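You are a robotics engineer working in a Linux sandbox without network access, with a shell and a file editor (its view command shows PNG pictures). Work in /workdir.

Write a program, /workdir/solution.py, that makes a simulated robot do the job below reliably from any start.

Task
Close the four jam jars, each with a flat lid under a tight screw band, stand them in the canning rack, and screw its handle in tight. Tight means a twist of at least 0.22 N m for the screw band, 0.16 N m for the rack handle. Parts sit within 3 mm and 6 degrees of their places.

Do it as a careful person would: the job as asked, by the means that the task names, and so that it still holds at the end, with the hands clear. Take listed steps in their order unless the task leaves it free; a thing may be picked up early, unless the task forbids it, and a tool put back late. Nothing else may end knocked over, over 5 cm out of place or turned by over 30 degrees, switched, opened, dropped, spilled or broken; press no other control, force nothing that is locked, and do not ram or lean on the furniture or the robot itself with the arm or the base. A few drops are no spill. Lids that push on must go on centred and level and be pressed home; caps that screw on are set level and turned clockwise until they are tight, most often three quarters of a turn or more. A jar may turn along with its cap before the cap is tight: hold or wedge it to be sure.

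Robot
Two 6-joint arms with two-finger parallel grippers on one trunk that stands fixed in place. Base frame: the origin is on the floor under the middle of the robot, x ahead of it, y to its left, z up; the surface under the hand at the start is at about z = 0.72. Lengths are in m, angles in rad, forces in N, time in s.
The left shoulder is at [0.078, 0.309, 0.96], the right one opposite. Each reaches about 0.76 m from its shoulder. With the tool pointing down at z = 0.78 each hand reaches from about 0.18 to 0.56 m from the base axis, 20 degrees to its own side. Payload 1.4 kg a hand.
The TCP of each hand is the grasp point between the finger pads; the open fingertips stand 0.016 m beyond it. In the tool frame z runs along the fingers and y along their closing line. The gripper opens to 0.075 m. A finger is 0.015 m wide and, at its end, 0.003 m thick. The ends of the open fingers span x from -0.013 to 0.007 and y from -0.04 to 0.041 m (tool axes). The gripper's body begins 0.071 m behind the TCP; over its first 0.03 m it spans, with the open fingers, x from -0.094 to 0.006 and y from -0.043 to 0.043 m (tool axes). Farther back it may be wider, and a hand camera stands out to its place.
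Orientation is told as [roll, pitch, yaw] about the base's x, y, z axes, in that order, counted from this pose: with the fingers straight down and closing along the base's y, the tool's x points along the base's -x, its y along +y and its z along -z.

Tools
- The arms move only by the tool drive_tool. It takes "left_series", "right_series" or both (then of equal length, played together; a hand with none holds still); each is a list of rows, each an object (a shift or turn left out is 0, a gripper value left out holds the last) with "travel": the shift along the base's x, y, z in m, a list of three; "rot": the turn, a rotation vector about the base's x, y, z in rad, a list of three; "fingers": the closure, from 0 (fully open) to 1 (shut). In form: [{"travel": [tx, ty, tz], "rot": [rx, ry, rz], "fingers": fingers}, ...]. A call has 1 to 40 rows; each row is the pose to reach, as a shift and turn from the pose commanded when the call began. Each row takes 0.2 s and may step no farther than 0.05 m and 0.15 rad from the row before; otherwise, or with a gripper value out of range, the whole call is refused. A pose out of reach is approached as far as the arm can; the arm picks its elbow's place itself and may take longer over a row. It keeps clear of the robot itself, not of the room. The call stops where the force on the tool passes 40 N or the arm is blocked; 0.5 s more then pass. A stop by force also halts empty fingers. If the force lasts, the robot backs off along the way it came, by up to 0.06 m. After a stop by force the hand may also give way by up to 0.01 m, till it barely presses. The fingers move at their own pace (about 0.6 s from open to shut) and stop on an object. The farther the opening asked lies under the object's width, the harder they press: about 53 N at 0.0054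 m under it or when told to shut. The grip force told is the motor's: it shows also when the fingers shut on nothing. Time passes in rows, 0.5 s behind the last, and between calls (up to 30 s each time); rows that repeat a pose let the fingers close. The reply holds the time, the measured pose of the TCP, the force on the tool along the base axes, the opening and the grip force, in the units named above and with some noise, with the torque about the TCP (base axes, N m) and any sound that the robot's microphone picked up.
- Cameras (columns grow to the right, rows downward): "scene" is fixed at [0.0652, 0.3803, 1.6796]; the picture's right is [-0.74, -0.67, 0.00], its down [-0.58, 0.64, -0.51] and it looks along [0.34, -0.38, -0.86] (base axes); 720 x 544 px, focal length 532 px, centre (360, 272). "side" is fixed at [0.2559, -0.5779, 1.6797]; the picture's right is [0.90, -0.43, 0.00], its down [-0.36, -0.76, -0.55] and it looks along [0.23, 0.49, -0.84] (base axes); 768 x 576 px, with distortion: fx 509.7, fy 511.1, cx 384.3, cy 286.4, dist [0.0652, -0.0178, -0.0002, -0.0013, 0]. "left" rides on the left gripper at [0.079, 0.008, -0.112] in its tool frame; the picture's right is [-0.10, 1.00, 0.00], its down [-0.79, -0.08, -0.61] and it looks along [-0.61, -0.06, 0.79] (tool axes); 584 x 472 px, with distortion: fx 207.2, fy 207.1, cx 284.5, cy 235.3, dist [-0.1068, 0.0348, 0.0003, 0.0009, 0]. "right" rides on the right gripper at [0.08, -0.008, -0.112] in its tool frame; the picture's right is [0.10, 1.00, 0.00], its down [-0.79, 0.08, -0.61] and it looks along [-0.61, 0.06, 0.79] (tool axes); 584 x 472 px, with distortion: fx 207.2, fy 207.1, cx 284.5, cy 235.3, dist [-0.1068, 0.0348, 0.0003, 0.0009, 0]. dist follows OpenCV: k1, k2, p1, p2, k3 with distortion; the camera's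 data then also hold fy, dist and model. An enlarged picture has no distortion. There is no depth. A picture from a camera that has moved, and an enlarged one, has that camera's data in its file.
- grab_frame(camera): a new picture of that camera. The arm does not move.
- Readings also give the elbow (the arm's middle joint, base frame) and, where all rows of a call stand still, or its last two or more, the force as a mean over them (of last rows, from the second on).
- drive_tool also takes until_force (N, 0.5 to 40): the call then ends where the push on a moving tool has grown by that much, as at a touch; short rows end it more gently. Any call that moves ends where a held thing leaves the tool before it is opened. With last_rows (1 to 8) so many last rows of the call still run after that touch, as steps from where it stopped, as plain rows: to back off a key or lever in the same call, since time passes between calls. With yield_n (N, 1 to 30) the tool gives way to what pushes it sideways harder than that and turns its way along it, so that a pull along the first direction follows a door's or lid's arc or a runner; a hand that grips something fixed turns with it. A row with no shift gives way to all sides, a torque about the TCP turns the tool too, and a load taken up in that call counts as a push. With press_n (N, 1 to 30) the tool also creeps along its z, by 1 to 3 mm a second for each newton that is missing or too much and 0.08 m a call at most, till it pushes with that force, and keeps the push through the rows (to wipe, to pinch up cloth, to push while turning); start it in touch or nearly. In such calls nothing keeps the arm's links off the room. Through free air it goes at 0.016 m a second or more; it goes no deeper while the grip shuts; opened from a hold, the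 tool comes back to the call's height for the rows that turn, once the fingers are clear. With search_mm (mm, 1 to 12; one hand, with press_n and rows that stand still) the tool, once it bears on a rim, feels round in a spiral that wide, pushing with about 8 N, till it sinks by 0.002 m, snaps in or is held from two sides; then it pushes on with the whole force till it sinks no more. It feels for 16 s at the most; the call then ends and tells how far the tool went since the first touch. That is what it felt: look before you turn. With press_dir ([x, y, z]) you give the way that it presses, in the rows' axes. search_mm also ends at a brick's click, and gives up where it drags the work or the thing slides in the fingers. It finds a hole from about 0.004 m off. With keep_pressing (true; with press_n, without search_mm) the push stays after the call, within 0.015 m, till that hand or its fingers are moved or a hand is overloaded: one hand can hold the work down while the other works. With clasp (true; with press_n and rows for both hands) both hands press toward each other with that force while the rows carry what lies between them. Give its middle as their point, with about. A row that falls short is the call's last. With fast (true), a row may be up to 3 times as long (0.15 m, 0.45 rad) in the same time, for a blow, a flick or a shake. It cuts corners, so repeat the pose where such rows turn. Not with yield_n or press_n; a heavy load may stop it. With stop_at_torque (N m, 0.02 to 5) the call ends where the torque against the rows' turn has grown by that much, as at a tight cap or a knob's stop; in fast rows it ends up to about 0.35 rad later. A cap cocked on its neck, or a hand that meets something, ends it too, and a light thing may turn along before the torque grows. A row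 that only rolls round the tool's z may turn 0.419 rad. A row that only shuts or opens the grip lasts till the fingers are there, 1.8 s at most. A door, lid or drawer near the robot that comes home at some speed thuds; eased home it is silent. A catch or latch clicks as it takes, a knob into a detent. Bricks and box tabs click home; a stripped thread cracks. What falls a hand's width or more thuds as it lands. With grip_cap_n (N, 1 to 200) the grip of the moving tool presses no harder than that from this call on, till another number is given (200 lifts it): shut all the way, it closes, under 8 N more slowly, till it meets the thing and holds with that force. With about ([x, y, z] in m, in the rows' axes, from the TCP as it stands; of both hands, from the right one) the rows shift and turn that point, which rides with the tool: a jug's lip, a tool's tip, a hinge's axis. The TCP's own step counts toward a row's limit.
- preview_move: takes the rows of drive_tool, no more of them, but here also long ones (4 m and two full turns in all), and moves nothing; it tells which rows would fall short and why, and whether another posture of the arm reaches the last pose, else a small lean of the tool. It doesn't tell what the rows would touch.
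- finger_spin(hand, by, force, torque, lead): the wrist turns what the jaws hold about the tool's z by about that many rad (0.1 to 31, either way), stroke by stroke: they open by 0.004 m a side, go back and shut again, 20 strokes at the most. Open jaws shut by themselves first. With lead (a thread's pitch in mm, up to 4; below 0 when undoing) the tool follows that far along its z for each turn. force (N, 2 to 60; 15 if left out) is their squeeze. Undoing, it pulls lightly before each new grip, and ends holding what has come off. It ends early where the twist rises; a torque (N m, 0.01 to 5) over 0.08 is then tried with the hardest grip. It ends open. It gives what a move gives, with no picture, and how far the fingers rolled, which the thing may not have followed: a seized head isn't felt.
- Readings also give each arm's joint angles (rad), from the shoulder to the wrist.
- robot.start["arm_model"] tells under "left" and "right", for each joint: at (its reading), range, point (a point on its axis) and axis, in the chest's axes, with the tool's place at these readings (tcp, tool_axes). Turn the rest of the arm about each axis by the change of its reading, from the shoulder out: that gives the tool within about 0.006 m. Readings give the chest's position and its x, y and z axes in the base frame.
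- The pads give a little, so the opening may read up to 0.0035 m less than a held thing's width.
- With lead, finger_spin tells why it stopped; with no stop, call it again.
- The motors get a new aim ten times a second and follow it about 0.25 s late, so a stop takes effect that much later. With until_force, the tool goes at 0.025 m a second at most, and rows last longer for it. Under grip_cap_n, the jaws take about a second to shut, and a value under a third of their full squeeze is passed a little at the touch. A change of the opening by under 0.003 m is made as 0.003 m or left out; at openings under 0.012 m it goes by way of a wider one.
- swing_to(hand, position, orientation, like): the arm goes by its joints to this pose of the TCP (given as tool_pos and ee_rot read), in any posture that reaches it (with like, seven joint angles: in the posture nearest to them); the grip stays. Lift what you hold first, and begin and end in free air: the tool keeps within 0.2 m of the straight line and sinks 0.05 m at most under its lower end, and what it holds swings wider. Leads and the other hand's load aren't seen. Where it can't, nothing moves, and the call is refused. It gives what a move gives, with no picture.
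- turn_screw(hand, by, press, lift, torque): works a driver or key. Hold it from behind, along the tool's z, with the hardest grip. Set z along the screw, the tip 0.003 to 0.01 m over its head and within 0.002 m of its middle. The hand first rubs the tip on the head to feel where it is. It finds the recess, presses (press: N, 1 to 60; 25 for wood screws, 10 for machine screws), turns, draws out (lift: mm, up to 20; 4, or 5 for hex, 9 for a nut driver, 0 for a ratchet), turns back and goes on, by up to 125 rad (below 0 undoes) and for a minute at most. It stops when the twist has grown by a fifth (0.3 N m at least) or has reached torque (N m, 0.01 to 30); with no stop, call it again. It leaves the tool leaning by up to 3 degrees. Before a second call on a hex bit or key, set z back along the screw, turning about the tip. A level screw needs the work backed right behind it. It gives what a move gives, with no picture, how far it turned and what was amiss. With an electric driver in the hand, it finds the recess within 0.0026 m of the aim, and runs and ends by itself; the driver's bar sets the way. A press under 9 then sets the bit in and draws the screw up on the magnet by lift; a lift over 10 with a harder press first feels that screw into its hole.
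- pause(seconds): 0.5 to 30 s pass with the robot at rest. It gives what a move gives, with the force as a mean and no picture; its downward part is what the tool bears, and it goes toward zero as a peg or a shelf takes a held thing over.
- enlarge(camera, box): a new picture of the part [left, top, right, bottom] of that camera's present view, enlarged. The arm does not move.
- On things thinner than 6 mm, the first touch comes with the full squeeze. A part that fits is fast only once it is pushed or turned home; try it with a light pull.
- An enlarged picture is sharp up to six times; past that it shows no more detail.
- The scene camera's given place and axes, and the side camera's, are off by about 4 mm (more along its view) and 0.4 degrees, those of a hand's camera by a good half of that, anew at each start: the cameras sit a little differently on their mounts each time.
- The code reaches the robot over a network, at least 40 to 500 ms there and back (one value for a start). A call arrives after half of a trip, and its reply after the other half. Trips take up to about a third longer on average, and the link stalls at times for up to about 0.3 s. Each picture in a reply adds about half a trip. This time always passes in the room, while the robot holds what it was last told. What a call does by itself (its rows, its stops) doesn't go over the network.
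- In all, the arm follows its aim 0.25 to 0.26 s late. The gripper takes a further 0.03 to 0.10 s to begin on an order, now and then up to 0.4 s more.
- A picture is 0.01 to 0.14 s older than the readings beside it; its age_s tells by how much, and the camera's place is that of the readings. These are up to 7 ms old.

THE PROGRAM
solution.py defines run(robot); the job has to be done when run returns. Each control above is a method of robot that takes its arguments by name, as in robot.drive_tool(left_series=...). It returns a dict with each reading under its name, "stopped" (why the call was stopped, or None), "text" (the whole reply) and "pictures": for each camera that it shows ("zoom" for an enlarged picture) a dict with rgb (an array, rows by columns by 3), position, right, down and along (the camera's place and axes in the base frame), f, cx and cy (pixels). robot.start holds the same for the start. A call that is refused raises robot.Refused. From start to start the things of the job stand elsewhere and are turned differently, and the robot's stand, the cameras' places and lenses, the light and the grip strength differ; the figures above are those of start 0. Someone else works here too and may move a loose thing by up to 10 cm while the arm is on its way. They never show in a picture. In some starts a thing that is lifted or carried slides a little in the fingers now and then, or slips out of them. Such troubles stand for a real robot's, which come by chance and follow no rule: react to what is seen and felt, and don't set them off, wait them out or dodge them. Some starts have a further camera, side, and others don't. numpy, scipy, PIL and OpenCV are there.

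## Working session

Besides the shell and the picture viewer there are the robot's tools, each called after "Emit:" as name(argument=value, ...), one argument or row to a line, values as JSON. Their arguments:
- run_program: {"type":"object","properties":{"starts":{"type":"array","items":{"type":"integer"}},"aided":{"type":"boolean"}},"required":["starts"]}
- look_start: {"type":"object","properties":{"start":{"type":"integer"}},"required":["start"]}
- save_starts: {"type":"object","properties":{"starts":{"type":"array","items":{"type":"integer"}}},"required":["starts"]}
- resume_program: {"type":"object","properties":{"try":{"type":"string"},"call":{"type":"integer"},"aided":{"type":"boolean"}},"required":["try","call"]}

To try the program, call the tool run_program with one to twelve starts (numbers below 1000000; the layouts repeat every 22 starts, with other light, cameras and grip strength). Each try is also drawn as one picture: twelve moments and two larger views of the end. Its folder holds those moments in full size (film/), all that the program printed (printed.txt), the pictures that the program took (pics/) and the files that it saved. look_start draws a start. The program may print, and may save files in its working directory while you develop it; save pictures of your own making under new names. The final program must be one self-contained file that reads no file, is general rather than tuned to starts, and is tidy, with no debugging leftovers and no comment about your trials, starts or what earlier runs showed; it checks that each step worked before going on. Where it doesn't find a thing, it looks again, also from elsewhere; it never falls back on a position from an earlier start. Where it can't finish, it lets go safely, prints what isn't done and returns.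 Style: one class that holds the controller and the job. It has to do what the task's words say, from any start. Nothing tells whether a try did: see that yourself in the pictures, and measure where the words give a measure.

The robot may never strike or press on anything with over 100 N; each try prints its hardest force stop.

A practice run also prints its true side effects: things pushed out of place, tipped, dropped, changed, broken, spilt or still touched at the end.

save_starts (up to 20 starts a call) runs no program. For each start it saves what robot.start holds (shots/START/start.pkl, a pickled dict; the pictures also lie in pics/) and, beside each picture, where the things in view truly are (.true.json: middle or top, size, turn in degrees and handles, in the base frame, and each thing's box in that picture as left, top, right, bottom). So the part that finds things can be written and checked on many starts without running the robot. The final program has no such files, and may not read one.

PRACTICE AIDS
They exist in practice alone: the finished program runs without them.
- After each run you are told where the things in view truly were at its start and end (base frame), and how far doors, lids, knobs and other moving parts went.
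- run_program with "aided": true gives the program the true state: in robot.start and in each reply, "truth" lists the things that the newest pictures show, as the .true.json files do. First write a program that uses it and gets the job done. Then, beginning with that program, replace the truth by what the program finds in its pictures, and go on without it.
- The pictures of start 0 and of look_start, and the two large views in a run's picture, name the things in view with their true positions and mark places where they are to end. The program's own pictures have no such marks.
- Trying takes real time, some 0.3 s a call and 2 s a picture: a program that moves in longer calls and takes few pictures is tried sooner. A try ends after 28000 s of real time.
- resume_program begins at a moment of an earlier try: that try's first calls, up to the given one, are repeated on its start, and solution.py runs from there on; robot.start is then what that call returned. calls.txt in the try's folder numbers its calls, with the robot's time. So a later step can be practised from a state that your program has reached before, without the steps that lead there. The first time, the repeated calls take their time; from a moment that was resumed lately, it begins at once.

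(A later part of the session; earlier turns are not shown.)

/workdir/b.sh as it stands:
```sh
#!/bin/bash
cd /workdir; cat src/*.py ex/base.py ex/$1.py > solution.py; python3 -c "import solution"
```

```bash
cd /workdir && cat src/j_job.py ex/base.py ex/go.py
```

```text
    # ---- the job

    def worker(self, thing):
        """The arm that turns an upright thing best, and its longest stroke."""
        strokes = [(arm, self.strokes(arm, thing)[1]) for arm in self.arms]
        return max(strokes, key=lambda found: found[1] - 3 * dist(found[0].shoulder, thing.place))

    def side_for(self, jar):
        """The side to close a jar on: two go to each, as the lids do."""
        return 1 if sum(other.place[1] > jar.place[1] for other in self.parts("jar")) < 2 else -1

    def on_bench(self, jar):
        x, y, z = jar.place
        placed = z < 0.761 and 0.26 < x < 0.41 and (jar.stage > BARE or self.side_for(jar) * (y + 0.04) > 0.1)
        return jar.upright and placed and self.worker(jar)[1] > 2.0

    def bench(self, jar):
        """Stands a jar where it can be worked on from above."""
        places, free = self.free_spots(jar)
        side = self.side_for(jar)
        merit = np.minimum(free, 0.08) - 0.2 * np.abs(places[:, 0] - 0.32) - 0.08 * np.abs(places[:, 1] - 0.3 * side + 0.04)
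        merit -= side * (places[:, 1] + 0.04) < 0.115
        goal = frame(places[np.argmax(merit)] + (TABLE_Z + 0.033) * UP, np.eye(3))
        arm = self.fetch([jar], goal)
        if arm:
            self.put(arm, goal)

    def cover(self, jar):
        """Lays the next part on a jar: first a lid, then a band."""
        kind, seat = ("lid", LID_SEAT) if jar.stage == BARE else ("band", BAND_START)
        goal, parts = shifted(jar.pose, (seat + 0.0075) * UP), self.parts(kind)
        if not parts:
            raise Trouble(f"no {kind} is seen")
        part = min(parts, key=lambda part: dist(part.place, goal[:3, 3]))
        if part in self.obstacles() and dist(part.place, goal[:3, 3]) < 0.03:
            arm = self.worker(jar)[0]
            self.park(self.other(arm))
            self.stow(arm)
            self.square(arm, jar, part)
        else:
            beside = [part for part in parts if (part.place[1] + 0.04) * (jar.place[1] + 0.04) > 0]
            arm = self.fetch([part for part in parts if part not in self.obstacles()] or beside or parts, goal, jar)
            if not arm:
                return
            goal = self.bring(arm, goal, 0.002 * jar.stage, jar)
            if kind == "band":
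                self.insert(arm, goal, 0.002, 0.0065)
            part = self.release(arm, arm.pinch.width + 0.014)
        for squeezes in range(4):
            self.sight(part, arm)
            off = part.place - jar.place - seat * UP
            if dist(off[:2]) < 0.0018 and off[2] < 0.003 and between(part.axis, UP) < 0.08:
                self.things.remove(part)
                jar.stage, jar.cap = jar.stage + 1, seat
                return
            if dist(off[:2]) > 0.009 or squeezes == 3:
                raise Trouble(f"the {kind} doesn't sit on its jar")
            self.square(arm, jar, part)

    def square(self, arm, jar, part):
        """Centres a lid or a band by squeezing it together with the glass under it, which is as wide."""
        pinch = part.pinch._replace(height=0.012 if part.kind == "band" else 0.026, depth=0.012, tilt=0.3)
        hands = jar.pose @ grips(pinch).reshape(-1, 4, 4)
        ease = self.ease(arm, hands, OPEN, self.obstacles(jar, part))
        along = np.abs(hands[:, :2, 1] @ unit(part.place[:2] - jar.place[:2]))
        hand = hands[np.argmax(np.where(ease > 0, 0.3 * ease + along - 2 * hands[:, 2, 2], -np.inf))]
        self.travel(arm, shifted(hand, 0.05 * UP), OPEN)
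        self.glide(arm, hand, 0.25)
        self.settle(arm, hand, (0, 0, 0), (0.0015, 0.0015, 0.0015))
        self.fingers(arm, 0, 7)
        closing = arm.pose[:3, 1] * [1, 1, 0]
        jar.pose = shifted(jar.pose, closing * (closing @ (arm.place - jar.place)))
        part.pose = shifted(part.pose, closing * (closing @ (arm.place - part.place)))
        self.fingers(arm, OPEN)
        self.glide(arm, shifted(hand, 0.05 * UP))

    def screw_on(self, jar):
        """Runs the band down its thread, then tightens it while the other hand holds the glass."""
        arm = self.worker(jar)[0]
        self.stow(self.other(arm))
        for _ in range(9):
            stroke = self.regrip(arm, jar)
            if jar.screwed > BAND_TURN and jar.cap < BAND_SEAT + 0.004:
                return self.tighten(arm, jar)
            stroke = min(stroke, max(BAND_TURN - jar.screwed + 0.1, 1.0))
            self.turn(arm, jar.place, stroke, 11)
            jar.screwed += stroke
        raise Trouble("the band doesn't go down its thread")

    def tighten(self, arm, jar):
        """Lifts a jar by its band, takes the glass with the other hand and twists the two against each other."""
        spot, helper, back = jar.pose, self.other(arm), frame(-0.06 * UP, np.eye(3))
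        hand, side = self.meeting(arm)
        self.travel(arm, hand)
        self.check_grip(arm)
        self.travel(helper, side @ back, OPEN)
        side = arm.pose @ inverse(hand) @ side
        try:
            self.glide(helper, side, 0.25)
            self.settle(helper, side, (0, 0, 0), (0.002, 0.002, 0.002))
            self.fingers(helper, 0)
            twist = self.strain(arm, BAND_TWIST) if abs(helper.gap - PINCH["jar"].width) < 0.004 else 0.0
        finally:
            self.relax(arm)
            self.fingers(helper, OPEN)
            self.glide(helper, helper.pose @ back)
        self.park(helper)
        jar.tight = twist > 0.33
        self.put(arm, spot)
        if jar.tight:
            jar.pose, jar.cap = shifted(jar.pose, (jar.cap - BAND_SEAT) * UP), BAND_SEAT
        else:
            jar.screwed = BAND_TURN - np.pi

    def rack_jar(self, jars):
        """Stands one of the jars in the farthest free ring."""
        seats = [self.rack.pose @ frame(ring + 0.033 * UP, np.eye(3)) for ring in RINGS]
        free = [seat for seat in seats if all(dist(seat[:3, 3], jar.place) > 0.03 for jar in self.parts("jar"))]
        goal = max(free, key=lambda seat: seat[0, 3])
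        arm = self.fetch(jars, goal, self.rack)
        if arm:
            goal = self.insert(arm, self.bring(arm, goal, 0.035, self.rack), 0.035, 0.009)
            self.glide(arm, shifted(goal, -0.001 * UP) @ inverse(arm.grip), 0.15)
            self.sight(self.release(arm), arm)

    def racked(self, jar):
        off = np.linalg.norm(carry(self.rack.pose, RINGS + 0.033 * UP) - jar.place, axis=1).min()
        return jar.upright and off < 0.006

    def mounted(self, handle):
        off = handle.place - self.rack.place - HANDLE_SEAT * UP
        return handle in self.obstacles() and handle.upright and dist(off[:2]) < 0.008 and off[2] < 0.015

    def mount(self, handle):
        """Stands the handle on the rack's stud."""
        seat = shifted(self.rack.pose, HANDLE_SEAT * UP)
        arm = self.fetch([handle], seat, self.rack)
        if arm:
            self.insert(arm, self.bring(arm, seat, 0.018, self.rack), 0.018, 0.008, len(PECKS))
            self.sight(self.release(arm), arm)

    def screw_in(self, handle):
        """Turns the handle down its thread and tightens it."""
        arm = self.worker(handle)[0]
        for _ in range(30):
            stroke = self.regrip(arm, handle)
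            if self.turn(arm, self.rack.place, stroke, 8, stop_at_torque=0.2):
                handle.tight = self.strain(arm, HANDLE_TWIST, 10) > 0.27
                if handle.tight:
                    return self.sight(self.release(arm), arm)
        raise Trouble("the handle doesn't get tight")

    def undone(self):
        """What is still to do, in words."""
        jars, handles = self.parts("jar"), self.parts("handle")
        closed, racked = sum(jar.tight for jar in jars), sum(self.racked(jar) for jar in jars)
        fast = any(handle.tight and self.mounted(handle) for handle in handles)
        return [words for words, left in ((f"{4 - closed} jars aren't closed tight", closed < 4),
                                          (f"{4 - racked} jars aren't in the rack", racked < 4),
                                          ("the handle isn't screwed in tight", not fast)) if left]

    def next_step(self):
        """Does the next thing that is still to do."""
        jars = self.parts("jar")
        open_jars = sorted((jar for jar in jars if not jar.tight), key=lambda jar: -jar.stage)
        astray = [jar for jar in open_jars if not self.on_bench(jar)]
        loose = [jar for jar in jars if not self.racked(jar)]
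        if astray:
            self.bench(min(astray, key=lambda jar: (not jar.upright, jar.place[0])))
        elif open_jars:
            (self.screw_on if open_jars[0].stage == BANDED else self.cover)(open_jars[0])
        elif self.missing("jar"):
            raise Trouble("a jar isn't seen")
        elif loose:
            self.rack_jar(loose)
        elif self.missing("handle"):
            raise Trouble("the handle isn't seen")
        else:
            handle, = self.parts("handle")
            (self.screw_in if self.mounted(handle) else self.mount)(handle)

    def recover(self):
        """Takes the hands clear after a step that failed; what is being carried stays in them."""
        for arm in self.arms:
            self.relax(arm)
            self.call("pause", seconds=0.5)
            if arm.held and abs(arm.gap - arm.pinch.width) > 0.004:
                arm.held = None
            if arm.held and dist((arm.pose @ arm.grip)[:3, 3], arm.held.place) < 0.01:
                self.release(arm)
            elif arm.place[2] < 0.88:
                if not arm.held:
                    self.fingers(arm, OPEN if arm.gap > 0.02 else 0.05)
                self.rise(arm, 0.04)
        for arm in self.arms:
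            self.park(arm)

    def work(self):
        """Does the job, and takes it up again after each step that fails; tells what is left undone."""
        left, steps = self.undone(), 0
        while self.troubles < 7 and steps < 150:
            try:
                self.recover()
                if not all(arm.ready for arm in self.arms):
                    self.prepare()
                self.survey()
                if not self.undone():
                    return []
                while self.undone() and steps < 150:
                    steps += 1
                    self.next_step()
                    if self.undone() != left:
                        left, self.troubles = self.undone(), 0
            except (Trouble, self.robot.Refused) as trouble:
                print("Trying again:", trouble)
                self.troubles += 1
        self.let_go()
        return self.undone()

    def let_go(self):
        """Puts down what the hands still hold and takes them clear."""
        for arm in self.arms:
            for step in (self.stow, self.relax, self.park):
                try:
                    step(arm)
                except (Trouble, self.robot.Refused) as trouble:
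                    print("While letting go:", trouble)


def run(robot):
    undone = Canner(robot).work()
    print("Not done: " + "; ".join(undone) if undone else "Done.")


import pickle, time, traceback
_match = Thing.match
def _m(self, *a, **k):
    r = _match(self, *a, **k); Thing.last = max(getattr(Thing, 'last', 0), r[1]); return r
Thing.match = _m
def mm(v): return ' '.join('%.1f' % x for x in np.asarray(v)*1e3)
class X(Canner):
    """The real program, with a log of what it sees beside the truth."""
    def __init__(self, robot):
        self.log, self.data, self.shots, self.f, self.notes = [], [], [], open('log.txt', 'w'), []
        super().__init__(Counter(robot))
    def say(self, *a): print(self.robot.calls, *a, file=self.f, flush=True)
    def note(self, s): self.say('!!', s); self.notes.append('%d %s' % (self.robot.calls, s))
    def call(self, control, **a):
        r = super().call(control, **a); self.clock = r['clock']
        self.log.append((control, {k: v for k, v in a.items() if 'series' not in k}, r['stopped'], r['text'], [(x.joints.copy(), x.pose, x.force, x.torque, x.gap, x.command) for x in self.arms], self.robot.calls))
        if r['stopped']: self.say('   stop', r['stopped'][:70])
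        return r
    def look(self, source, place, size, bare=False):
        v = super().look(source, place, size, bare)
        if v: self.shots.append(dict(index=self.robot.zooms-1, call=self.robot.calls, pose=v.pose, name=getattr(source, 'name', source), hulls=[h for a in self.arms for h in a.hulls()[:3 if a is source else None]]))
        return v
    def tr(self, kind, place):
        k = 'canning' if kind == 'rack' else kind; T = [t for t in self.robot.seen if 'size' in t and k in t['name'] and ('board' in t['name']) == (k == 'board')]
        return min(T, key=lambda t: dist(t['centre'], place)) if T else None
    def versus(self, th, pose):
        t = self.tr(th.kind, pose[:3, 3])
        if not t: return '?'
        d = pose[:3, 3]-t['centre']; s = 'err ' + mm(d[:2] if th.kind in ('rack', 'board') else d)
        if t['tilt'] or pose[2, 2] < .9995: s += ' tilt %.0f/%d' % (np.degrees(between(pose[:3, 2], UP)), t['tilt'])
        for k in ('lid', 'band')[:th.stage] if th.kind == 'jar' else ('jar',) if th.kind in ('lid', 'band') else ('rack',) if th.kind == 'handle' else ():
            o = self.tr(k, t['centre'])
            if o and dist(o['centre'], t['centre']) < .08: s += ' | %s %s' % (k, mm(np.subtract(o['centre'], t['centre']))) + ' t%d' % o['tilt']*(o['tilt'] > 0)
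        return s
    def record(self, tag, th, arm, guess):
        others = [(o.kind, o.stage, self.pose_of(o)) for o in self.things if o is not th]
        self.data.append(dict(tag=tag, kind=th and th.kind, stage=th and th.stage, views=self.shots, tool=arm and arm.pose, gap=arm and arm.gap, held=arm and arm.held and (arm.held.kind, arm.grip), guess=guess, found=th and self.pose_of(th), cap=th and th.cap, others=others, T=self.robot.seen, call=self.robot.calls))
    def fresh(self): self.shots, self.robot.seen, Thing.last = [], [], 0
    def sight(self, th, arm):
        self.fresh(); g = th.pose
        try: super().sight(th, arm)
        finally: self.record('sight', th, arm, g); self.say('   sight', th.kind, th.stage or '', '%.1f' % Thing.last, 'v%d' % len(self.shots), 'moved', mm(th.place-g[:3, 3]), 'cap %.1f' % (th.cap*1e3)*(th.stage == 2), self.versus(th, th.pose))
    def check_grip(self, arm):
        self.fresh(); g = arm.grip; th = arm.held
        try: super().check_grip(arm)
        finally: self.record('held', th, arm, arm.pose @ g); self.say('   grip', th.kind, th.stage or '', '%.1f' % Thing.last, 'slid', mm((arm.grip-g)[:3, 3]), '%.1fdeg' % np.degrees(between(g[:3, 2], arm.grip[:3, 2])), self.versus(th, arm.pose @ arm.grip))
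    def survey(self):
        self.fresh(); t0 = time.process_time(); old = list(self.things); super().survey(); self.record('survey', None, None, None)
        self.say('survey', len(self.shots), 'views %ds' % (time.process_time()-t0), 'missing', [self.missing(k) for k in LOOSE])
        for th in self.things:
            t = self.tr(th.kind, th.place)
            if th.kind != 'board' and th not in old or t and dist(t['centre'][:2], th.place[:2]) > .006: self.say('   ', 'new' if th not in old else 'old', th.kind, th.stage or '', th.place.round(3), self.versus(th, self.pose_of(th)))
    def prepare(self):
        self.fresh(); super().prepare(); self.say('prepared', self.versus(self.rack, self.rack.pose), [(len(a.sightings), a.calibrate().max().round(1)) for a in self.arms])
    def strain(self, arm, twist, push=0.):
        P = arm.pose; T = super().strain(arm, twist, push); o = self.other(arm); ax = (arm.pose @ arm.grip)[:3, 2]
        self.say('   strain %.0fdeg %.2f %.2f' % (np.degrees(rotvec(arm.pose[:3, :3] @ P[:3, :3].T) @ ax), T, o.torque @ ax)); return T
    def turn(self, arm, seat, by, push, **o):
        P = arm.pose; r = super().turn(arm, seat, by, push, **o); self.say('   turn %.0f of %.0f' % (-np.degrees(rotvec(arm.pose[:3, :3] @ P[:3, :3].T)[2]), np.degrees(by)), r, 'tilt %.0f' % np.degrees(between(P[:3, 2], -UP))); return r
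    def grasp(self, arm, th, hand, pinch):
        try: super().grasp(arm, th, hand, pinch)
        finally: self.say('   grasp', arm.name, th.kind, th.place.round(3), 'gap %.1f' % (arm.gap*1e3), 'lean %.0f' % np.degrees(between(hand[:3, 2], -UP)), 'to axis %.0f' % np.degrees(np.arctan2(*-(inverse(hand) @ th.pose)[[0, 2], 2])))
    def insert(self, arm, goal, rise, sink, *a):
        n = len(self.log)
        try: return super().insert(arm, goal, rise, sink, *a)
        finally: self.say('   insert', mm([((e[4][self.arms.index(arm)][1] @ arm.grip)[2, 3]-goal[2, 3]) for e in self.log[n:]]))
    def next_step(self):
        self.checkpoint(); self.say('step', self.clock, [(j.stage+j.tight) for j in self.parts('jar')])
        try: super().next_step()
        except Trouble as e: self.note('%s @%s' % (str(e)[:50], '/'.join(f.name for f in traceback.extract_tb(e.__traceback__)[2:] if f.name not in ('move', 'glide'))[:60])); raise
    def save(self):
        pickle.dump(dict(log=self.log), open('state.pkl', 'wb')); pickle.dump(self.data, open('data.pkl', 'wb'))
    def checkpoint(self, name=None):
        pickle.dump(dict(calls=self.robot.calls, arms=[{**a.__dict__, 'pinch': a.pinch and tuple(a.pinch), 'held': a.held and self.things.index(a.held)} for a in self.arms], scene=self.scene,
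            things=[t.__dict__ for t in self.things], cameras={k: {**c, 'rgb': np.zeros(c['rgb'].shape[:2]+(0,))} for k, c in self.cameras.items()}), open('ck_%s.pkl' % (name or '%04d' % self.robot.calls), 'wb'))
    def restore(self, path):
        d = pickle.load(open(path, 'rb')); self.cameras = d['cameras']; self.scene = d['scene'] if 'scene' in d else d['fixed']['scene'] @ camera_pose(self.cameras['scene']); self.things = [Thing(None, None) for t in d['things']]; self.robot.calls = d['calls']; self.clock = 0
        for t, v in zip(self.things, d['things']):
            t.__dict__.update(v)
            if t.stage == 3: t.stage, t.tight, t.cap = BANDED, True, BAND_SEAT
        self.rack = self.parts('rack')[0]; self.arms = [Arm('left', 1), Arm('right', -1)]
        for a, v in zip(self.arms, d['arms']):
            a.__dict__.update(v); a.pinch = a.pinch and Pinch(*a.pinch); a.held = None if a.held is None else self.things[a.held]; a.ready = True
    def go(self):
        import io, contextlib
        try:
            with contextlib.redirect_stdout(io.StringIO()) as out: left = self.work()
            print('LEFT', left, 'calls', self.robot.calls, 'cpu %d' % time.process_time(), 'troubles', out.getvalue().count('\n'), '; '.join(n.split('@')[0] for n in self.notes[:6]))
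        finally: self.save()

class Counter:
    def __init__(s, robot): s.r = robot; s.calls = s.zooms = 0; s.seen = []; s.start = robot.start if 'left' in robot.start.get('pictures', {}) else pickle.load(open('/workdir/shots/0/start.pkl', 'rb')); s.Refused = robot.Refused
    def __getattr__(s, k):
        def f(**a):
            r = getattr(s.r, k)(**a); s.calls += 1; s.zooms += k == 'enlarge'
            if k == 'enlarge': s.seen = [t for t in s.seen if t not in r.get('truth', [])]+r.get('truth', [])
            return r
        return f

def run(robot): X(robot).go()
```

```bash
cd /workdir && ./b.sh go && df -h /workdir | tail -1 && du -sh runs
```

```text
/dev/vda        252G  4.3G   77G   6% /
2.6G	runs
```

Emit:
run_program(
  starts=[66,67,69,71,72,74],
  aided=true,
)

```text
start 66: the program ran to its end; ended at 1134 s after 521 calls; force stops 0; side effects: none; picture: runs/024_start66/film.png
truly, at the start (base frame, m): canning rack middle [0.492, -0.06, 0.737], turned -177.0 degrees; strawberry jam jar middle [0.679, 0.146, 0.769], turned -15.0 degrees; flat lid middle [0.555, 0.155, 0.747], turned -89.0 degrees; strawberry jam jar middle [0.576, 0.321, 0.769], turned -4.0 degrees; flat lid middle [0.554, 0.235, 0.747], turned -89.0 degrees; strawberry jam jar middle [0.634, -0.426, 0.769], turned -111.0 degrees; flat lid middle [0.577, -0.314, 0.747], turned -106.0 degrees; strawberry jam jar middle [0.475, -0.223, 0.769], turned -42.0 degrees; flat lid middle [0.554, -0.391, 0.747], turned -106.0 degrees; screw band middle [0.459, 0.136, 0.743], turned -18.0 degrees; screw band middle [0.432, 0.314, 0.743], turned 22.0 degrees; screw band middle [0.442, -0.467, 0.743], turned -46.0 degrees; screw band middle [0.432, -0.308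, 0.741], turned -45.0 degrees; rack handle middle [0.602, -0.472, 0.749], turned 75.0 degrees; yellow t-shirt middle [0.571, -0.701, 0.752], its own corners (two of the hem, then the upper outer ends) [[0.484, -0.709, 0.722], [0.557, -0.696, 0.721], [0.617, -0.8, 0.721], [0.513, -0.625, 0.721]], the middle of its top edge [0.659, -0.724, 0.722], 21% lying open; jam jar board middle [0.56, -0.388, 0.733], turned -106.0 degrees
truly, at the end (base frame, m): canning rack middle [0.492, -0.06, 0.737], turned -177.0 degrees; strawberry jam jar middle [0.316, 0.134, 0.753], turned -75.0 degrees; flat lid middle [0.55, 0.156, 0.747], turned -92.0 degrees; strawberry jam jar middle [0.316, 0.246, 0.753], turned 62.0 degrees; flat lid middle [0.317, 0.248, 0.786], turned -104.0 degrees; strawberry jam jar middle [0.318, -0.462, 0.753], turned 157.0 degrees; flat lid middle [0.577, -0.314, 0.747], turned -106.0 degrees; strawberry jam jar middle [0.314, -0.344, 0.753], turned 26.0 degrees; flat lid middle [0.587, -0.366, 0.738], turned -111.0 degrees; screw band middle [0.318, 0.251, 0.788], turned 29.0 degrees; screw band middle [0.339, -0.182, 0.727], turned 115.0 degrees; screw band middle [0.442, -0.467, 0.743], turned -46.0 degrees; screw band middle [0.432, -0.308, 0.741], turned -45.0 degrees; rack handle middle [0.602, -0.472, 0.749], turned 75.0 degrees
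LEFT ["4 jars aren't closed tight", "4 jars aren't in the rack", "the handle isn't screwed in tight"] calls 521 cpu 89 troubles 7 93 the jar isn't where it should be ; 116 stopped in row 15 (right hand): the held thing lef ; 211 the band isn't where it should be ; 255 the band isn't where it should be ; 293 the band isn't where it should be ; 412 the band doesn't go in

start 67: the program ran to its end; ended at 2769 s after 1213 calls; force stops 0; side effects: none; picture: runs/024_start67/film.png
truly, at the start (base frame, m): canning rack middle [0.499, -0.079, 0.737], turned 5.0 degrees; strawberry jam jar middle [0.686, -0.055, 0.753], turned 7.0 degrees; flat lid middle [0.559, 0.168, 0.747], turned -88.0 degrees; strawberry jam jar middle [0.646, 0.337, 0.769], turned 113.0 degrees; flat lid middle [0.557, 0.248, 0.747], turned -88.0 degrees; strawberry jam jar middle [0.647, -0.29, 0.769], turned -77.0 degrees; flat lid middle [0.557, -0.286, 0.747], turned -92.0 degrees; strawberry jam jar middle [0.644, -0.37, 0.769], turned -52.0 degrees; flat lid middle [0.554, -0.366, 0.747], turned -92.0 degrees; screw band middle [0.445, 0.159, 0.743], turned -16.0 degrees; screw band middle [0.41, 0.298, 0.739], turned -115.0 degrees; screw band middle [0.404, -0.263, 0.737], turned 129.0 degrees; screw band middle [0.412, -0.386, 0.741], turned 136.0 degrees; rack handle middle [0.654, -0.447, 0.749], turned -117.0 degrees; jam jar board middle [0.562, 0.243, 0.732], turned -88.0 degrees; jam jar board middle [0.559, -0.361, 0.733], turned -92.0 degrees
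truly, at the end (base frame, m): canning rack middle [0.499, -0.079, 0.737], turned 5.0 degrees; strawberry jam jar middle [0.257, 0.229, 0.753], turned 125.0 degrees; flat lid middle [0.235, 0.143, 0.722], turned -134.0 degrees; strawberry jam jar middle [0.373, 0.259, 0.753], turned -26.0 degrees; flat lid middle [0.257, 0.23, 0.786], turned -36.0 degrees; strawberry jam jar middle [0.302, -0.452, 0.753], turned 71.0 degrees; flat lid middle [0.302, -0.452, 0.786], turned -33.0 degrees; strawberry jam jar middle [0.298, -0.347, 0.753], turned 151.0 degrees; flat lid middle [0.298, -0.347, 0.786], turned -150.0 degrees; screw band middle [0.444, 0.16, 0.743], turned -16.0 degrees; screw band middle [0.257, 0.229, 0.783], turned -84.0 degrees; screw band middle [0.302, -0.452, 0.783], turned -151.0 degrees; screw band middle [0.298, -0.347, 0.783], turned 95.0 degrees; rack handle middle [0.658, -0.45, 0.749], turned -44.0 degrees
LEFT ["1 jars aren't closed tight", "4 jars aren't in the rack", "the handle isn't screwed in tight"] calls 1213 cpu 212 troubles 17 143 the jar isn't where it was ; 316 the band doesn't go down its thread ; 420 the band doesn't go down its thread ; 439 the fingers missed the jar ; 606 the band doesn't go down its thread ; 634 the jar isn't where it was

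start 69: the program ran to its end; ended at 2188 s after 830 calls; force stops 0; side effects: none; picture: runs/024_start69/film.png
truly, at the start (base frame, m): canning rack middle [0.467, -0.06, 0.737], turned -110.0 degrees; strawberry jam jar middle [0.689, -0.028, 0.753], turned -45.0 degrees; flat lid middle [0.564, 0.147, 0.747], turned -90.0 degrees; strawberry jam jar middle [0.651, 0.302, 0.769], turned 4.0 degrees; flat lid middle [0.564, 0.227, 0.747], turned -90.0 degrees; strawberry jam jar middle [0.698, -0.252, 0.769], turned 15.0 degrees; flat lid middle [0.563, -0.264, 0.747], turned -90.0 degrees; strawberry jam jar middle [0.672, -0.36, 0.769], turned 117.0 degrees; flat lid middle [0.563, -0.344, 0.747], turned -90.0 degrees; screw band middle [0.419, 0.139, 0.739], turned -43.0 degrees; screw band middle [0.47, 0.324, 0.743], turned 27.0 degrees; screw band middle [0.404, -0.292, 0.735], turned 153.0 degrees; screw band middle [0.421, -0.392, 0.74], turned 159.0 degrees; rack handle middle [0.475, -0.465, 0.742], turned -14.0 degrees; jam jar board middle [0.569, 0.222, 0.732], turned -90.0 degrees; jam jar board middle [0.568, -0.339, 0.733], turned -90.0 degrees
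truly, at the end (base frame, m): canning rack middle [0.467, -0.06, 0.737], turned -110.0 degrees; strawberry jam jar middle [0.311, 0.141, 0.753], turned -63.0 degrees; flat lid middle [0.564, 0.147, 0.747], turned -90.0 degrees; strawberry jam jar middle [0.309, 0.258, 0.753], turned 64.0 degrees; flat lid middle [0.311, 0.141, 0.786], turned -50.0 degrees; strawberry jam jar middle [0.31, -0.224, 0.753], turned -43.0 degrees; flat lid middle [0.31, -0.224, 0.786], turned 113.0 degrees; strawberry jam jar middle [0.304, -0.338, 0.753], turned -162.0 degrees; flat lid middle [0.305, -0.338, 0.786], turned 49.0 degrees; screw band middle [0.364, 0.245, 0.748], turned 136.0 degrees; screw band middle [0.357, 0.008, 0.727], turned -119.0 degrees; screw band middle [0.304, -0.338, 0.783], turned -47.0 degrees; screw band middle [0.311, 0.141, 0.783], turned -46.0 degrees; rack handle middle [0.475, -0.465, 0.742], turned -10.0 degrees
LEFT ["2 jars aren't closed tight", "4 jars aren't in the rack", "the handle isn't screwed in tight"] calls 830 cpu 238 troubles 10 271 the band doesn't go down its thread ; 360 the band isn't where it should be ; 421 the band isn't where it should be ; 602 no band is seen ; 644 no band is seen ; 679 no band is seen

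start 71: the program ran to its end; ended at 475 s after 189 calls; force stops 0; side effects: none; picture: runs/024_start71/film.png
truly, at the start (base frame, m): canning rack middle [0.569, -0.025, 0.737], turned -12.0 degrees; strawberry jam jar middle [0.646, 0.146, 0.769], turned 168.0 degrees; flat lid middle [0.556, 0.191, 0.747], turned -97.0 degrees; strawberry jam jar middle [0.486, 0.255, 0.769], turned -34.0 degrees; flat lid middle [0.566, 0.27, 0.747], turned -97.0 degrees; strawberry jam jar middle [0.581, -0.407, 0.769], turned -18.0 degrees; flat lid middle [0.492, -0.226, 0.747], turned -87.0 degrees; strawberry jam jar middle [0.706, -0.291, 0.748], turned 96.0 degrees; flat lid middle [0.497, -0.306, 0.747], turned -87.0 degrees; screw band middle [0.382, 0.051, 0.727], turned 75.0 degrees; screw band middle [0.49, 0.352, 0.743], turned -95.0 degrees; screw band middle [0.328, -0.301, 0.727], turned -132.0 degrees; screw band middle [0.414, -0.311, 0.743], turned -87.0 degrees; rack handle middle [0.428, -0.21, 0.749], turned 56.0 degrees; jam jar board middle [0.571, 0.265, 0.732], turned -97.0 degrees; jam jar board middle [0.502, -0.301, 0.733], turned -87.0 degrees
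truly, at the end (base frame, m): canning rack middle [0.569, -0.025, 0.737], turned -12.0 degrees; strawberry jam jar middle [0.33, 0.151, 0.753], turned 85.0 degrees; flat lid middle [0.556, 0.191, 0.747], turned -97.0 degrees; strawberry jam jar middle [0.309, 0.249, 0.753], turned 48.0 degrees; flat lid middle [0.566, 0.27, 0.747], turned -97.0 degrees; strawberry jam jar middle [0.312, -0.41, 0.753], turned -100.0 degrees; flat lid middle [0.492, -0.226, 0.747], turned -87.0 degrees; strawberry jam jar middle [0.706, -0.291, 0.748], turned 96.0 degrees; flat lid middle [0.497, -0.306, 0.747], turned -87.0 degrees; screw band middle [0.382, 0.051, 0.727], turned 75.0 degrees; screw band middle [0.49, 0.352, 0.743], turned -95.0 degrees; screw band middle [0.328, -0.301, 0.727], turned -132.0 degrees; screw band middle [0.414, -0.311, 0.743], turned -87.0 degrees; rack handle middle [0.432, -0.213, 0.749], turned -17.0 degrees
LEFT ["4 jars aren't closed tight", "4 jars aren't in the rack", "the handle isn't screwed in tight"] calls 189 cpu 57 troubles 7 123 the jar isn't where it should be ; 138 the jar isn't where it was ; 148 the jar isn't where it was ; 158 the jar isn't where it was ; 168 the jar isn't where it was ; 178 the jar isn't where it was

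start 72: the program ran to its end; ended at 811 s after 354 calls; force stops 0; side effects: none; picture: runs/024_start72/film.png
truly, at the start (base frame, m): canning rack middle [0.452, -0.143, 0.737], turned 179.0 degrees; strawberry jam jar middle [0.662, -0.131, 0.753], turned 18.0 degrees; flat lid middle [0.564, 0.092, 0.747], turned -88.0 degrees; strawberry jam jar middle [0.651, 0.175, 0.769], turned -98.0 degrees; flat lid middle [0.561, 0.172, 0.747], turned -88.0 degrees; strawberry jam jar middle [0.656, -0.337, 0.769], turned -74.0 degrees; flat lid middle [0.566, -0.338, 0.747], turned -89.0 degrees; strawberry jam jar middle [0.622, -0.497, 0.769], turned 24.0 degrees; flat lid middle [0.567, -0.418, 0.747], turned -89.0 degrees; screw band middle [0.416, 0.085, 0.738], turned -99.0 degrees; screw band middle [0.626, 0.264, 0.743], turned 105.0 degrees; screw band middle [0.381, -0.388, 0.727], turned 0.0 degrees; screw band middle [0.465, -0.376, 0.743], turned -87.0 degrees; rack handle middle [0.575, -0.563, 0.74], turned 132.0 degrees; yellow t-shirt middle [0.571, -0.751, 0.752], its own corners (two of the hem, then the upper outer ends) [[0.484, -0.759, 0.722], [0.557, -0.746, 0.721], [0.617, -0.85, 0.721], [0.513, -0.675, 0.721]], the middle of its top edge [0.659, -0.774, 0.722], 21% lying open; jam jar board middle [0.572, -0.413, 0.733], turned -89.0 degrees
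truly, at the end (base frame, m): canning rack middle [0.452, -0.143, 0.737], turned 179.0 degrees; strawberry jam jar middle [0.311, 0.149, 0.753], turned 33.0 degrees; flat lid middle [0.564, 0.092, 0.747], turned -88.0 degrees; strawberry jam jar middle [0.309, 0.263, 0.753], turned -23.0 degrees; flat lid middle [0.312, 0.149, 0.786], turned -29.0 degrees; strawberry jam jar middle [0.281, -0.432, 0.753], turned 0.0 degrees; flat lid middle [0.281, -0.433, 0.786], turned 175.0 degrees; strawberry jam jar middle [0.31, -0.295, 0.753], turned -38.0 degrees; flat lid middle [0.555, -0.455, 0.741], turned -49.0 degrees; screw band middle [0.311, 0.149, 0.783], turned 122.0 degrees; screw band middle [0.626, 0.264, 0.743], turned 105.0 degrees; screw band middle [0.281, -0.432, 0.783], turned 171.0 degrees; screw band middle [0.465, -0.376, 0.743], turned -87.0 degrees; rack handle middle [0.574, -0.563, 0.74], turned 133.0 degrees
LEFT ["2 jars aren't closed tight", "4 jars aren't in the rack", "the handle isn't screwed in tight"] calls 354 cpu 55 troubles 7 316 no lid is within reach ; 329 no lid is within reach ; 334 no lid is within reach ; 339 no lid is within reach ; 344 no lid is within reach ; 349 no lid is within reach

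start 74: the program ran to its end; ended at 530 s after 214 calls; force stops 0; side effects: none; picture: runs/024_start74/film.png
truly, at the start (base frame, m): canning rack middle [0.468, -0.02, 0.737], turned -15.0 degrees; strawberry jam jar middle [0.675, 0.115, 0.76], turned 145.0 degrees; flat lid middle [0.558, 0.205, 0.747], turned -90.0 degrees; strawberry jam jar middle [0.702, 0.259, 0.769], turned -14.0 degrees; flat lid middle [0.558, 0.285, 0.747], turned -90.0 degrees; strawberry jam jar middle [0.593, -0.394, 0.769], turned -65.0 degrees; flat lid middle [0.558, -0.225, 0.747], turned -90.0 degrees; strawberry jam jar middle [0.628, -0.288, 0.769], turned -88.0 degrees; flat lid middle [0.558, -0.305, 0.747], turned -90.0 degrees; screw band middle [0.404, 0.206, 0.736], turned -164.0 degrees; screw band middle [0.443, 0.323, 0.743], turned 165.0 degrees; screw band middle [0.475, -0.225, 0.743], turned -90.0 degrees; screw band middle [0.38, -0.244, 0.727], turned -101.0 degrees; rack handle middle [0.507, -0.438, 0.743], turned -54.0 degrees; jam jar board middle [0.563, 0.28, 0.732], turned -90.0 degrees; jam jar board middle [0.563, -0.3, 0.733], turned -90.0 degrees
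truly, at the end (base frame, m): canning rack middle [0.467, -0.021, 0.737], turned -15.0 degrees; strawberry jam jar middle [0.299, 0.14, 0.748], turned 37.0 degrees; flat lid middle [0.558, 0.205, 0.747], turned -90.0 degrees; strawberry jam jar middle [0.309, 0.271, 0.753], turned -81.0 degrees; flat lid middle [0.558, 0.285, 0.747], turned -90.0 degrees; strawberry jam jar middle [0.302, -0.342, 0.753], turned -20.0 degrees; flat lid middle [0.558, -0.225, 0.747], turned -90.0 degrees; strawberry jam jar middle [0.302, -0.46, 0.753], turned -178.0 degrees; flat lid middle [0.558, -0.305, 0.747], turned -90.0 degrees; screw band middle [0.404, 0.206, 0.736], turned -164.0 degrees; screw band middle [0.443, 0.323, 0.743], turned 165.0 degrees; screw band middle [0.475, -0.225, 0.743], turned -90.0 degrees; screw band middle [0.38, -0.244, 0.727], turned -101.0 degrees; rack handle middle [0.507, -0.437, 0.743], turned -52.0 degrees
LEFT ["4 jars aren't closed tight", "4 jars aren't in the rack", "the handle isn't screwed in tight"] calls 214 cpu 49 troubles 7 173 the jar isn't where it was ; 196 no lid is within reach ; 204 no lid is within reach ; 209 no lid is within reach ; 214 no lid is within reach
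```

```bash
cd /workdir && cat runs/024_start66/log.txt | cut -c1-170
```

```text
51 prepared err -7.2 5.3 [(8, np.float64(1.6)), (8, np.float64(1.6))]
64 survey 7 views 26s missing [0, 0, 0, 0]
64     old rack  [ 0.485 -0.055  0.723] err -7.0 5.0
64     new board  [0.551 0.236 0.728] err -7.6 5.7
64     new board  [ 0.552 -0.381  0.728] err -8.4 6.5
64     new jar  [0.569 0.326 0.77 ] err -6.9 5.5 0.6
64     new jar  [0.672 0.151 0.769] err -7.5 5.1 0.2
64     new jar  [ 0.625 -0.421  0.769] err -8.8 5.3 -0.4
64     new jar  [ 0.467 -0.218  0.768] err -8.0 5.0 -0.7
64     new band  [0.452 0.142 0.742] err -7.1 5.6 -1.2
64     new band  [ 0.433 -0.461  0.742] err -9.3 5.5 -1.1
64     new band  [0.425 0.319 0.742] err -6.6 5.3 -1.2
64     new band  [ 0.424 -0.303  0.739] err -8.1 5.3 -1.9 tilt 31/31
64     new lid  [0.548 0.241 0.743] err -6.0 5.7 -3.7
64     new lid  [0.549 0.159 0.739] err -6.3 4.3 -8.2 tilt 11/0
64     new lid  [ 0.546 -0.386  0.742] err -7.8 4.7 -4.9 tilt 9/0
64     new lid  [ 0.569 -0.309  0.742] err -7.8 4.8 -5.1 tilt 10/0
64     new handle  [ 0.595 -0.468  0.747] err -7.2 4.2 -1.9 tilt 85/84
64 step 142.6 [0, 0, 0, 0]
66    sight jar  2.5 v1 moved -0.1 0.6 0.7  err -8.1 5.6 -0.0
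68    grasp right jar [ 0.467 -0.217  0.769] gap 54.6 lean 0 to axis -0
70    grip jar  2.7 slid 0.0 0.2 0.3 0.9deg err -10.0 5.9 -0.5 tilt 2/1
75    sight jar  2.5 v1 moved -1.3 1.0 0.2  err -9.6 5.9 0.2
75 step 191.6 [0, 0, 0, 0]
78    sight jar  2.3 v1 moved 0.2 0.2 0.2  err -6.7 5.7 0.7
81    grasp left jar [0.569 0.327 0.77 ] gap 55.0 lean 15 to axis 15
83    grip jar  2.6 slid -0.2 -0.0 0.0 0.7deg err -6.3 6.1 0.5 tilt 1/1
88    sight jar  2.2 v1 moved -1.3 0.0 0.9  err -5.9 5.9 0.9
88 step 220.6 [0, 0, 0, 0]
93    sight jar  0.5 v2 moved 0.0 0.0 0.0  err -20.8 -52.7 -0.4
93 !! the jar isn't where it should be @bench/fetch/take/sight/sight
106 survey 5 views 10s missing [0, 0, 0, 0]
106     old rack  [ 0.485 -0.055  0.724] err -7.1 5.1
106     old jar  [0.304 0.261 0.754] err -5.9 5.9 0.9
106     old jar  [0.672 0.151 0.769] err -7.5 5.1 0.2
106     old jar  [ 0.304 -0.338  0.753] err -9.6 5.9 0.2
106     old band  [0.452 0.142 0.742] err -7.1 5.6 -1.2
106     old band  [ 0.433 -0.461  0.742] err -9.3 5.5 -1.1
106     old band  [0.425 0.319 0.742] err -6.6 5.3 -1.2
106     old band  [ 0.424 -0.303  0.739] err -8.1 5.3 -1.9 tilt 31/31
106     old lid  [0.548 0.241 0.743] err -6.0 5.7 -3.7
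106     old lid  [0.549 0.159 0.739] err -6.3 4.3 -8.2 tilt 11/0
106     old lid  [ 0.546 -0.386  0.742] err -7.8 4.7 -4.9 tilt 9/0
106     old lid  [ 0.569 -0.309  0.742] err -7.8 4.8 -5.1 tilt 10/0
106     old handle  [ 0.595 -0.468  0.747] err -7.2 4.2 -1.9 tilt 85/84
106     new board  [0.551 0.236 0.728] err -8.6 623.7
106     new board  [ 0.552 -0.381  0.728] err -8.4 6.5
106     new jar  [ 0.638 -0.363  0.768] err -8.2 4.8 -0.7
106 step 257.7 [0, 0, 0, 0]
108    sight jar  2.4 v1 moved -0.3 -0.3 0.8  err -8.4 4.6 0.1
115    grasp right jar [ 0.638 -0.363  0.769] gap 54.6 lean 30 to axis 30
116    stop stopped in row 15 (right hand): the held thing left the tool; the comm
116 !! stopped in row 15 (right hand): the held thing lef @bench/put/bring/travel
134 survey 7 views 11s missing [0, 0, 0, 0]
134     old rack  [ 0.485 -0.055  0.724] err -7.2 5.2
134     old jar  [0.304 0.261 0.754] err -5.9 5.9 0.9
134     old jar  [0.672 0.151 0.769] err -7.5 5.1 0.2
134     old jar  [ 0.304 -0.338  0.753] err -9.6 5.9 0.2
134     old band  [0.452 0.142 0.742] err -7.1 5.6 -1.2
134     old band  [ 0.433 -0.461  0.742] err -9.3 5.5 -1.1 | jar 52.0 35.0 26.0
134     old band  [0.425 0.319 0.742] err -6.6 5.3 -1.2
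134     old band  [ 0.424 -0.303  0.739] err -8.1 5.3 -1.9 tilt 31/31
134     old lid  [0.548 0.241 0.743] err -6.0 5.7 -3.7
134     old lid  [0.549 0.159 0.739] err -6.3 4.3 -8.2 tilt 11/0
134     old lid  [ 0.569 -0.309  0.742] err -7.8 4.8 -5.1 tilt 10/0
134     old handle  [ 0.595 -0.468  0.747] err -7.2 4.2 -1.9 tilt 85/84
134     new board  [0.551 0.236 0.728] err -8.6 623.7
134     new board  [ 0.552 -0.381  0.728] err -8.4 6.5
134     new jar  [ 0.484 -0.426  0.77 ] err -10.0 6.2 0.7
134     new lid  [ 0.577 -0.36   0.738] err -9.5 6.4 -0.1
134 step 323.3 [0, 0, 0, 0]
136    sight jar  2.8 v1 moved 0.3 -1.3 -0.2  err -9.6 5.0 0.5
139    grasp right jar [ 0.484 -0.427  0.77 ] gap 55.0 lean 0 to axis 0
141    grip jar  2.9 slid -0.6 0.2 -0.3 0.3deg err -9.6 4.1 0.0 tilt 1/1
146    sight jar  2.6 v1 moved -0.6 0.9 0.4  err -10.3 4.9 0.4
146 step 357.0 [0, 0, 0, 0]
149    sight jar  1.8 v1 moved -0.7 0.5 -0.1  err -8.2 5.7 0.0
153    grasp left jar [0.671 0.152 0.769] gap 55.0 lean 45 to axis 45
155    grip jar  2.6 slid 1.3 1.1 -0.7 0.8deg err -7.2 7.6 0.6 tilt 2/2
160    sight jar  2.1 v1 moved -0.1 -0.0 0.3  err -7.1 7.2 0.3
160 step 390.7 [0, 0, 0, 0]
163    sight lid  2.2 v1 moved -0.6 -0.6 3.1  err -6.6 5.1 -0.6
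167    grasp left lid [0.547 0.24  0.746] gap 49.1 lean 0 to axis 0
169    grip lid  1.8 slid 8.8 0.9 -9.3 3.4deg err -14.5 2.7 9.5 tilt 4/1 | jar -18.0 -9.0 -67.0
170    sight jar  2.3 v1 moved -0.5 0.9 0.1  err -6.4 6.8 0.9
182    sight lid  2.3 v1 moved 6.1 2.8 -5.1  err -8.0 5.9 4.4 tilt 6/6 | jar -6.0 -4.0 -34.0
190    sight lid  2.5 v1 moved 0.9 -1.9 -5.2  err -6.3 5.4 0.3 tilt 4/0 | jar 0.0 -2.0 -33.0
190 step 448.1 [1, 0, 0, 0]
192    sight band  1.9 v1 moved 0.9 -0.1 0.6  err -5.7 5.2 -0.6
194    grasp left band [0.426 0.319 0.742] gap 55.7 lean 0 to axis 0
196    grip band  1.6 slid 0.7 0.8 -0.3 0.0deg err -6.4 5.8 0.2 tilt 1/1 | jar -4.0 14.0 -73.0
197    sight jar 1 1.5 v1 moved 1.0 -0.6 0.1  err -6.1 8.3 1.1 | lid 0.0 2.0 33.0
206    insert -6.8
211    sight band  0.8 v2 moved 0.0 0.0 0.0  err -111.2 132.5 47.8 tilt 0/38
211 !! the band isn't where it should be @cover/sight/sight
224 survey 5 views 4s missing [0, 0, 0, 0]
224     old rack  [ 0.485 -0.055  0.724] err -7.2 5.2
224     old jar 1 [0.305 0.254 0.755] err -6.3 -2.5 2.4 | lid 2.0 -9.0 34.0 t7
224     old jar  [0.309 0.141 0.753] err -7.1 7.2 0.3
224     old jar  [ 0.304 -0.338  0.753] err -9.6 5.9 0.2
224     old band  [0.452 0.142 0.742] err -9.1 6.6 -1.2
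224     old band  [ 0.433 -0.461  0.742] err -9.3 5.5 -1.1
224     old band  [ 0.424 -0.303  0.739] err -8.1 5.3 -1.9 tilt 31/31
224     old lid  [ 0.569 -0.309  0.742] err -7.8 4.8 -5.1 tilt 10/0
224     old handle  [ 0.595 -0.468  0.747] err -7.2 4.2 -1.9 tilt 85/84
224     old jar  [ 0.308 -0.457  0.753] err -10.3 4.9 0.4
224     old lid  [ 0.577 -0.36   0.738] err -9.5 6.4 -0.1
224     new board  [0.552 0.236 0.728] err -7.5 5.7
224     new board  [ 0.552 -0.381  0.728] err -7.4 -611.4
224     new band  [0.41  0.134 0.741] err -6.4 5.3 -2.1 tilt 32/38
224 step 510.1 [1, 0, 0, 0]
226    sight band  1.7 v1 moved 0.0 -0.2 0.5  err -6.4 5.1 -1.6 tilt 34/38
231    grasp left band [0.41  0.134 0.741] gap 55.7 lean 9 to axis -30
233    grip band  2.0 slid 0.7 -0.3 1.8 0.0deg err -7.6 5.3 0.3 tilt 1/3 | jar -1.0 -7.0 -70.0
234    sight jar 1 1.9 v1 moved 0.5 -1.0 0.5  err -5.8 -3.5 2.9 | lid 2.0 -9.0 34.0 t7
244    insert -6.6
247    sight band  2.0 v1 moved -1.1 -1.2 -2.7  err -7.6 4.6 -0.9 tilt 0/11 | jar -1.0 10.0 -38.0
255    sight band  0.5 v2 moved 0.0 0.0 0.0  err -107.3 -15.2 49.1 tilt 0/31
255 !! the band isn't where it should be @cover/sight/sight
268 survey 5 views 3s missing [0, 0, 0, 0]
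268     old rack  [ 0.485 -0.055  0.724] err -7.2 5.2
268     old jar  [0.309 0.141 0.753] err -7.1 7.2 0.3
268     old jar  [ 0.304 -0.338  0.753] err -9.6 5.9 0.2
268     old band  [0.452 0.142 0.742] err -9.1 6.6 -1.2
268     old band  [ 0.433 -0.461  0.742] err -9.3 5.5 -1.1
268     old band  [ 0.424 -0.303  0.739] err -8.1 5.3 -1.9 tilt 31/31
268     old lid  [ 0.569 -0.309  0.742] err -7.8 4.8 -5.1 tilt 10/0
268     old handle  [ 0.595 -0.468  0.747] err -7.2 4.2 -1.9 tilt 85/84
268     old jar  [ 0.308 -0.457  0.753] err -10.3 4.9 0.4
268     old lid  [ 0.577 -0.36   0.738] err -9.5 6.4 -0.1
268     new board  [0.551 0.236 0.728] err -7.5 5.7
268     new board  [ 0.552 -0.381  0.728] err -7.4 -611.5
268     new band  [0.406 0.275 0.739] err -6.8 5.7 -2.4 tilt 31/31
268 step 597.7 [1, 0, 0, 0]
270    sight band  1.9 v1 moved 1.6 -0.9 0.3  err -7.5 5.7 -0.9
274    grasp left band [0.454 0.141 0.742] gap 55.7 lean 0 to axis -0
276    grip band  1.6 slid 0.1 0.4 -0.9 0.5deg err -6.1 5.4 0.6 | jar -12.0 -12.0 -75.0
277    sight jar 1 1.6 v1 moved 2.4 -3.0 0.3  err 0.1 -1.2 3.2 | lid 6.0 -6.0 34.0 t7
281    insert -6.8
284    sight band  1.5 v1 moved 1.6 -0.4 -5.5  err -5.5 6.2 -2.6 tilt 0/12 | jar -8.0 8.0 -37.0
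293    sight band  0.9 v2 moved 0.0 0.0 0.0  err -9.6 -4.0 -1.6 tilt 0/26 | jar -3.0 -5.0 -36.0
293 !! the band isn't where it should be @cover/sight/sight
326 survey 13 views 9s missing [0, 1, 0, 0]
326     old rack  [ 0.485 -0.055  0.724] err -7.0 5.0
326     old jar 1 [0.307 0.251 0.756] err -6.6 1.0 3.2 | lid 0.0 1.0 33.0
326     old jar  [0.309 0.141 0.753] err -7.1 7.2 0.3
326     old jar  [ 0.304 -0.338  0.753] err -9.6 5.9 0.2
326     old band  [ 0.433 -0.461  0.742] err -9.3 5.5 -1.1
326     old band  [ 0.424 -0.303  0.739] err -8.1 5.3 -1.9 tilt 31/31
326     old lid  [ 0.569 -0.309  0.742] err -7.8 4.8 -5.1 tilt 10/0
326     old handle  [ 0.595 -0.468  0.747] err -7.2 4.2 -1.9 tilt 85/84
326     old jar  [ 0.308 -0.457  0.753] err -10.3 4.9 0.4
326     old lid  [ 0.577 -0.36   0.738] err -9.5 6.4 -0.1
326     old band  [0.406 0.275 0.739] err -6.8 5.7 -2.4 tilt 31/31
326     new board  [0.551 0.236 0.728] err -7.5 5.7
326     new board  [ 0.552 -0.381  0.728] err -8.4 6.6
326 step 725.4 [1, 0, 0, 0]
328    sight band  1.9 v1 moved 0.5 0.0 2.1  err -6.4 5.7 -0.3 tilt 33/31
332    grasp left band [0.407 0.275 0.741] gap 55.7 lean 14 to axis -23
334    grip band  1.8 slid -1.7 -0.2 -0.4 0.2deg err -7.0 6.1 -0.3 tilt 1/2 | jar -1.0 -14.0 -72.0
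335    sight jar 1 1.4 v1 moved -0.7 6.2 -2.3  err -7.3 7.1 1.0 | lid 0.0 1.0 33.0
412    insert 4.3 5.6 5.3 4.8 4.8 4.8 4.8 4.7 4.9 5.0 4.7 3.4 4.9 4.5 4.2 4.0 3.8 4.0 3.7 4.3 4.7 4.7 2.3 4.6 4.1 3.6 3.8 3.6 3.4 3.5 3.5 3.4 3.3 2.5 4.5 3.8 4.2 4.3 3.6 
412 !! the band doesn't go in @cover/insert/insert
445 survey 13 views 7s missing [0, 1, 0, 0]
445     old rack  [ 0.485 -0.055  0.724] err -7.1 5.1
445     old jar 1 [0.307 0.257 0.754] err -9.3 10.1 1.0 | lid 1.0 2.0 33.0
445     old jar  [0.309 0.141 0.753] err -7.1 7.2 0.3
445     old jar  [ 0.304 -0.338  0.753] err -9.6 5.9 0.2
445     old band  [ 0.433 -0.461  0.742] err -9.3 5.5 -1.1
445     old band  [ 0.424 -0.303  0.739] err -8.1 5.3 -1.9 tilt 31/31
445     old lid  [ 0.569 -0.309  0.742] err -7.8 4.8 -5.1 tilt 10/0
445     old handle  [ 0.595 -0.468  0.747] err -7.2 4.2 -1.9 tilt 85/84
445     old jar  [ 0.308 -0.457  0.753] err -10.3 4.9 0.4
445     old lid  [ 0.577 -0.36   0.738] err -9.5 6.4 -0.1
445     old band  [0.407 0.275 0.741] err -5.1 7.5 -1.7 tilt 25/23
445     new board  [0.551 0.236 0.728] err -7.6 5.7
445     new board  [ 0.552 -0.381  0.728] err -8.4 6.5
445 step 983.3 [1, 0, 0, 0]
447    grip band  1.8 slid 1.1 -0.3 -1.7 0.6deg err -7.1 5.6 -0.6 tilt 2/1 | jar 2.0 -28.0 -67.0
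448    sight jar 1 1.3 v1 moved 2.9 -3.0 3.9  err -6.4 7.1 4.9 | lid 1.0 2.0 33.0
511    insert 0.1 2.2 1.7 2.2 2.6 2.3 2.3 2.4 2.4 2.4 2.2 0.3 2.1 1.9 1.9 2.1 2.1 2.1 2.1 1.8 2.1 2.0 -0.1 2.2 1.8 1.4 -0.1 2.0 1.5 1.5 1.6 1.6 1.9 1.8 1.8 1.8 1.8 0.2 1.
511 !! the band doesn't go in @cover/insert/insert
514    grip band  1.9 slid 1.0 0.2 -0.2 1.0deg err -8.3 5.3 -1.4 tilt 2/1
519    sight band  1.9 v1 moved 1.3 -0.3 -1.1  err -7.1 5.4 -1.1
```

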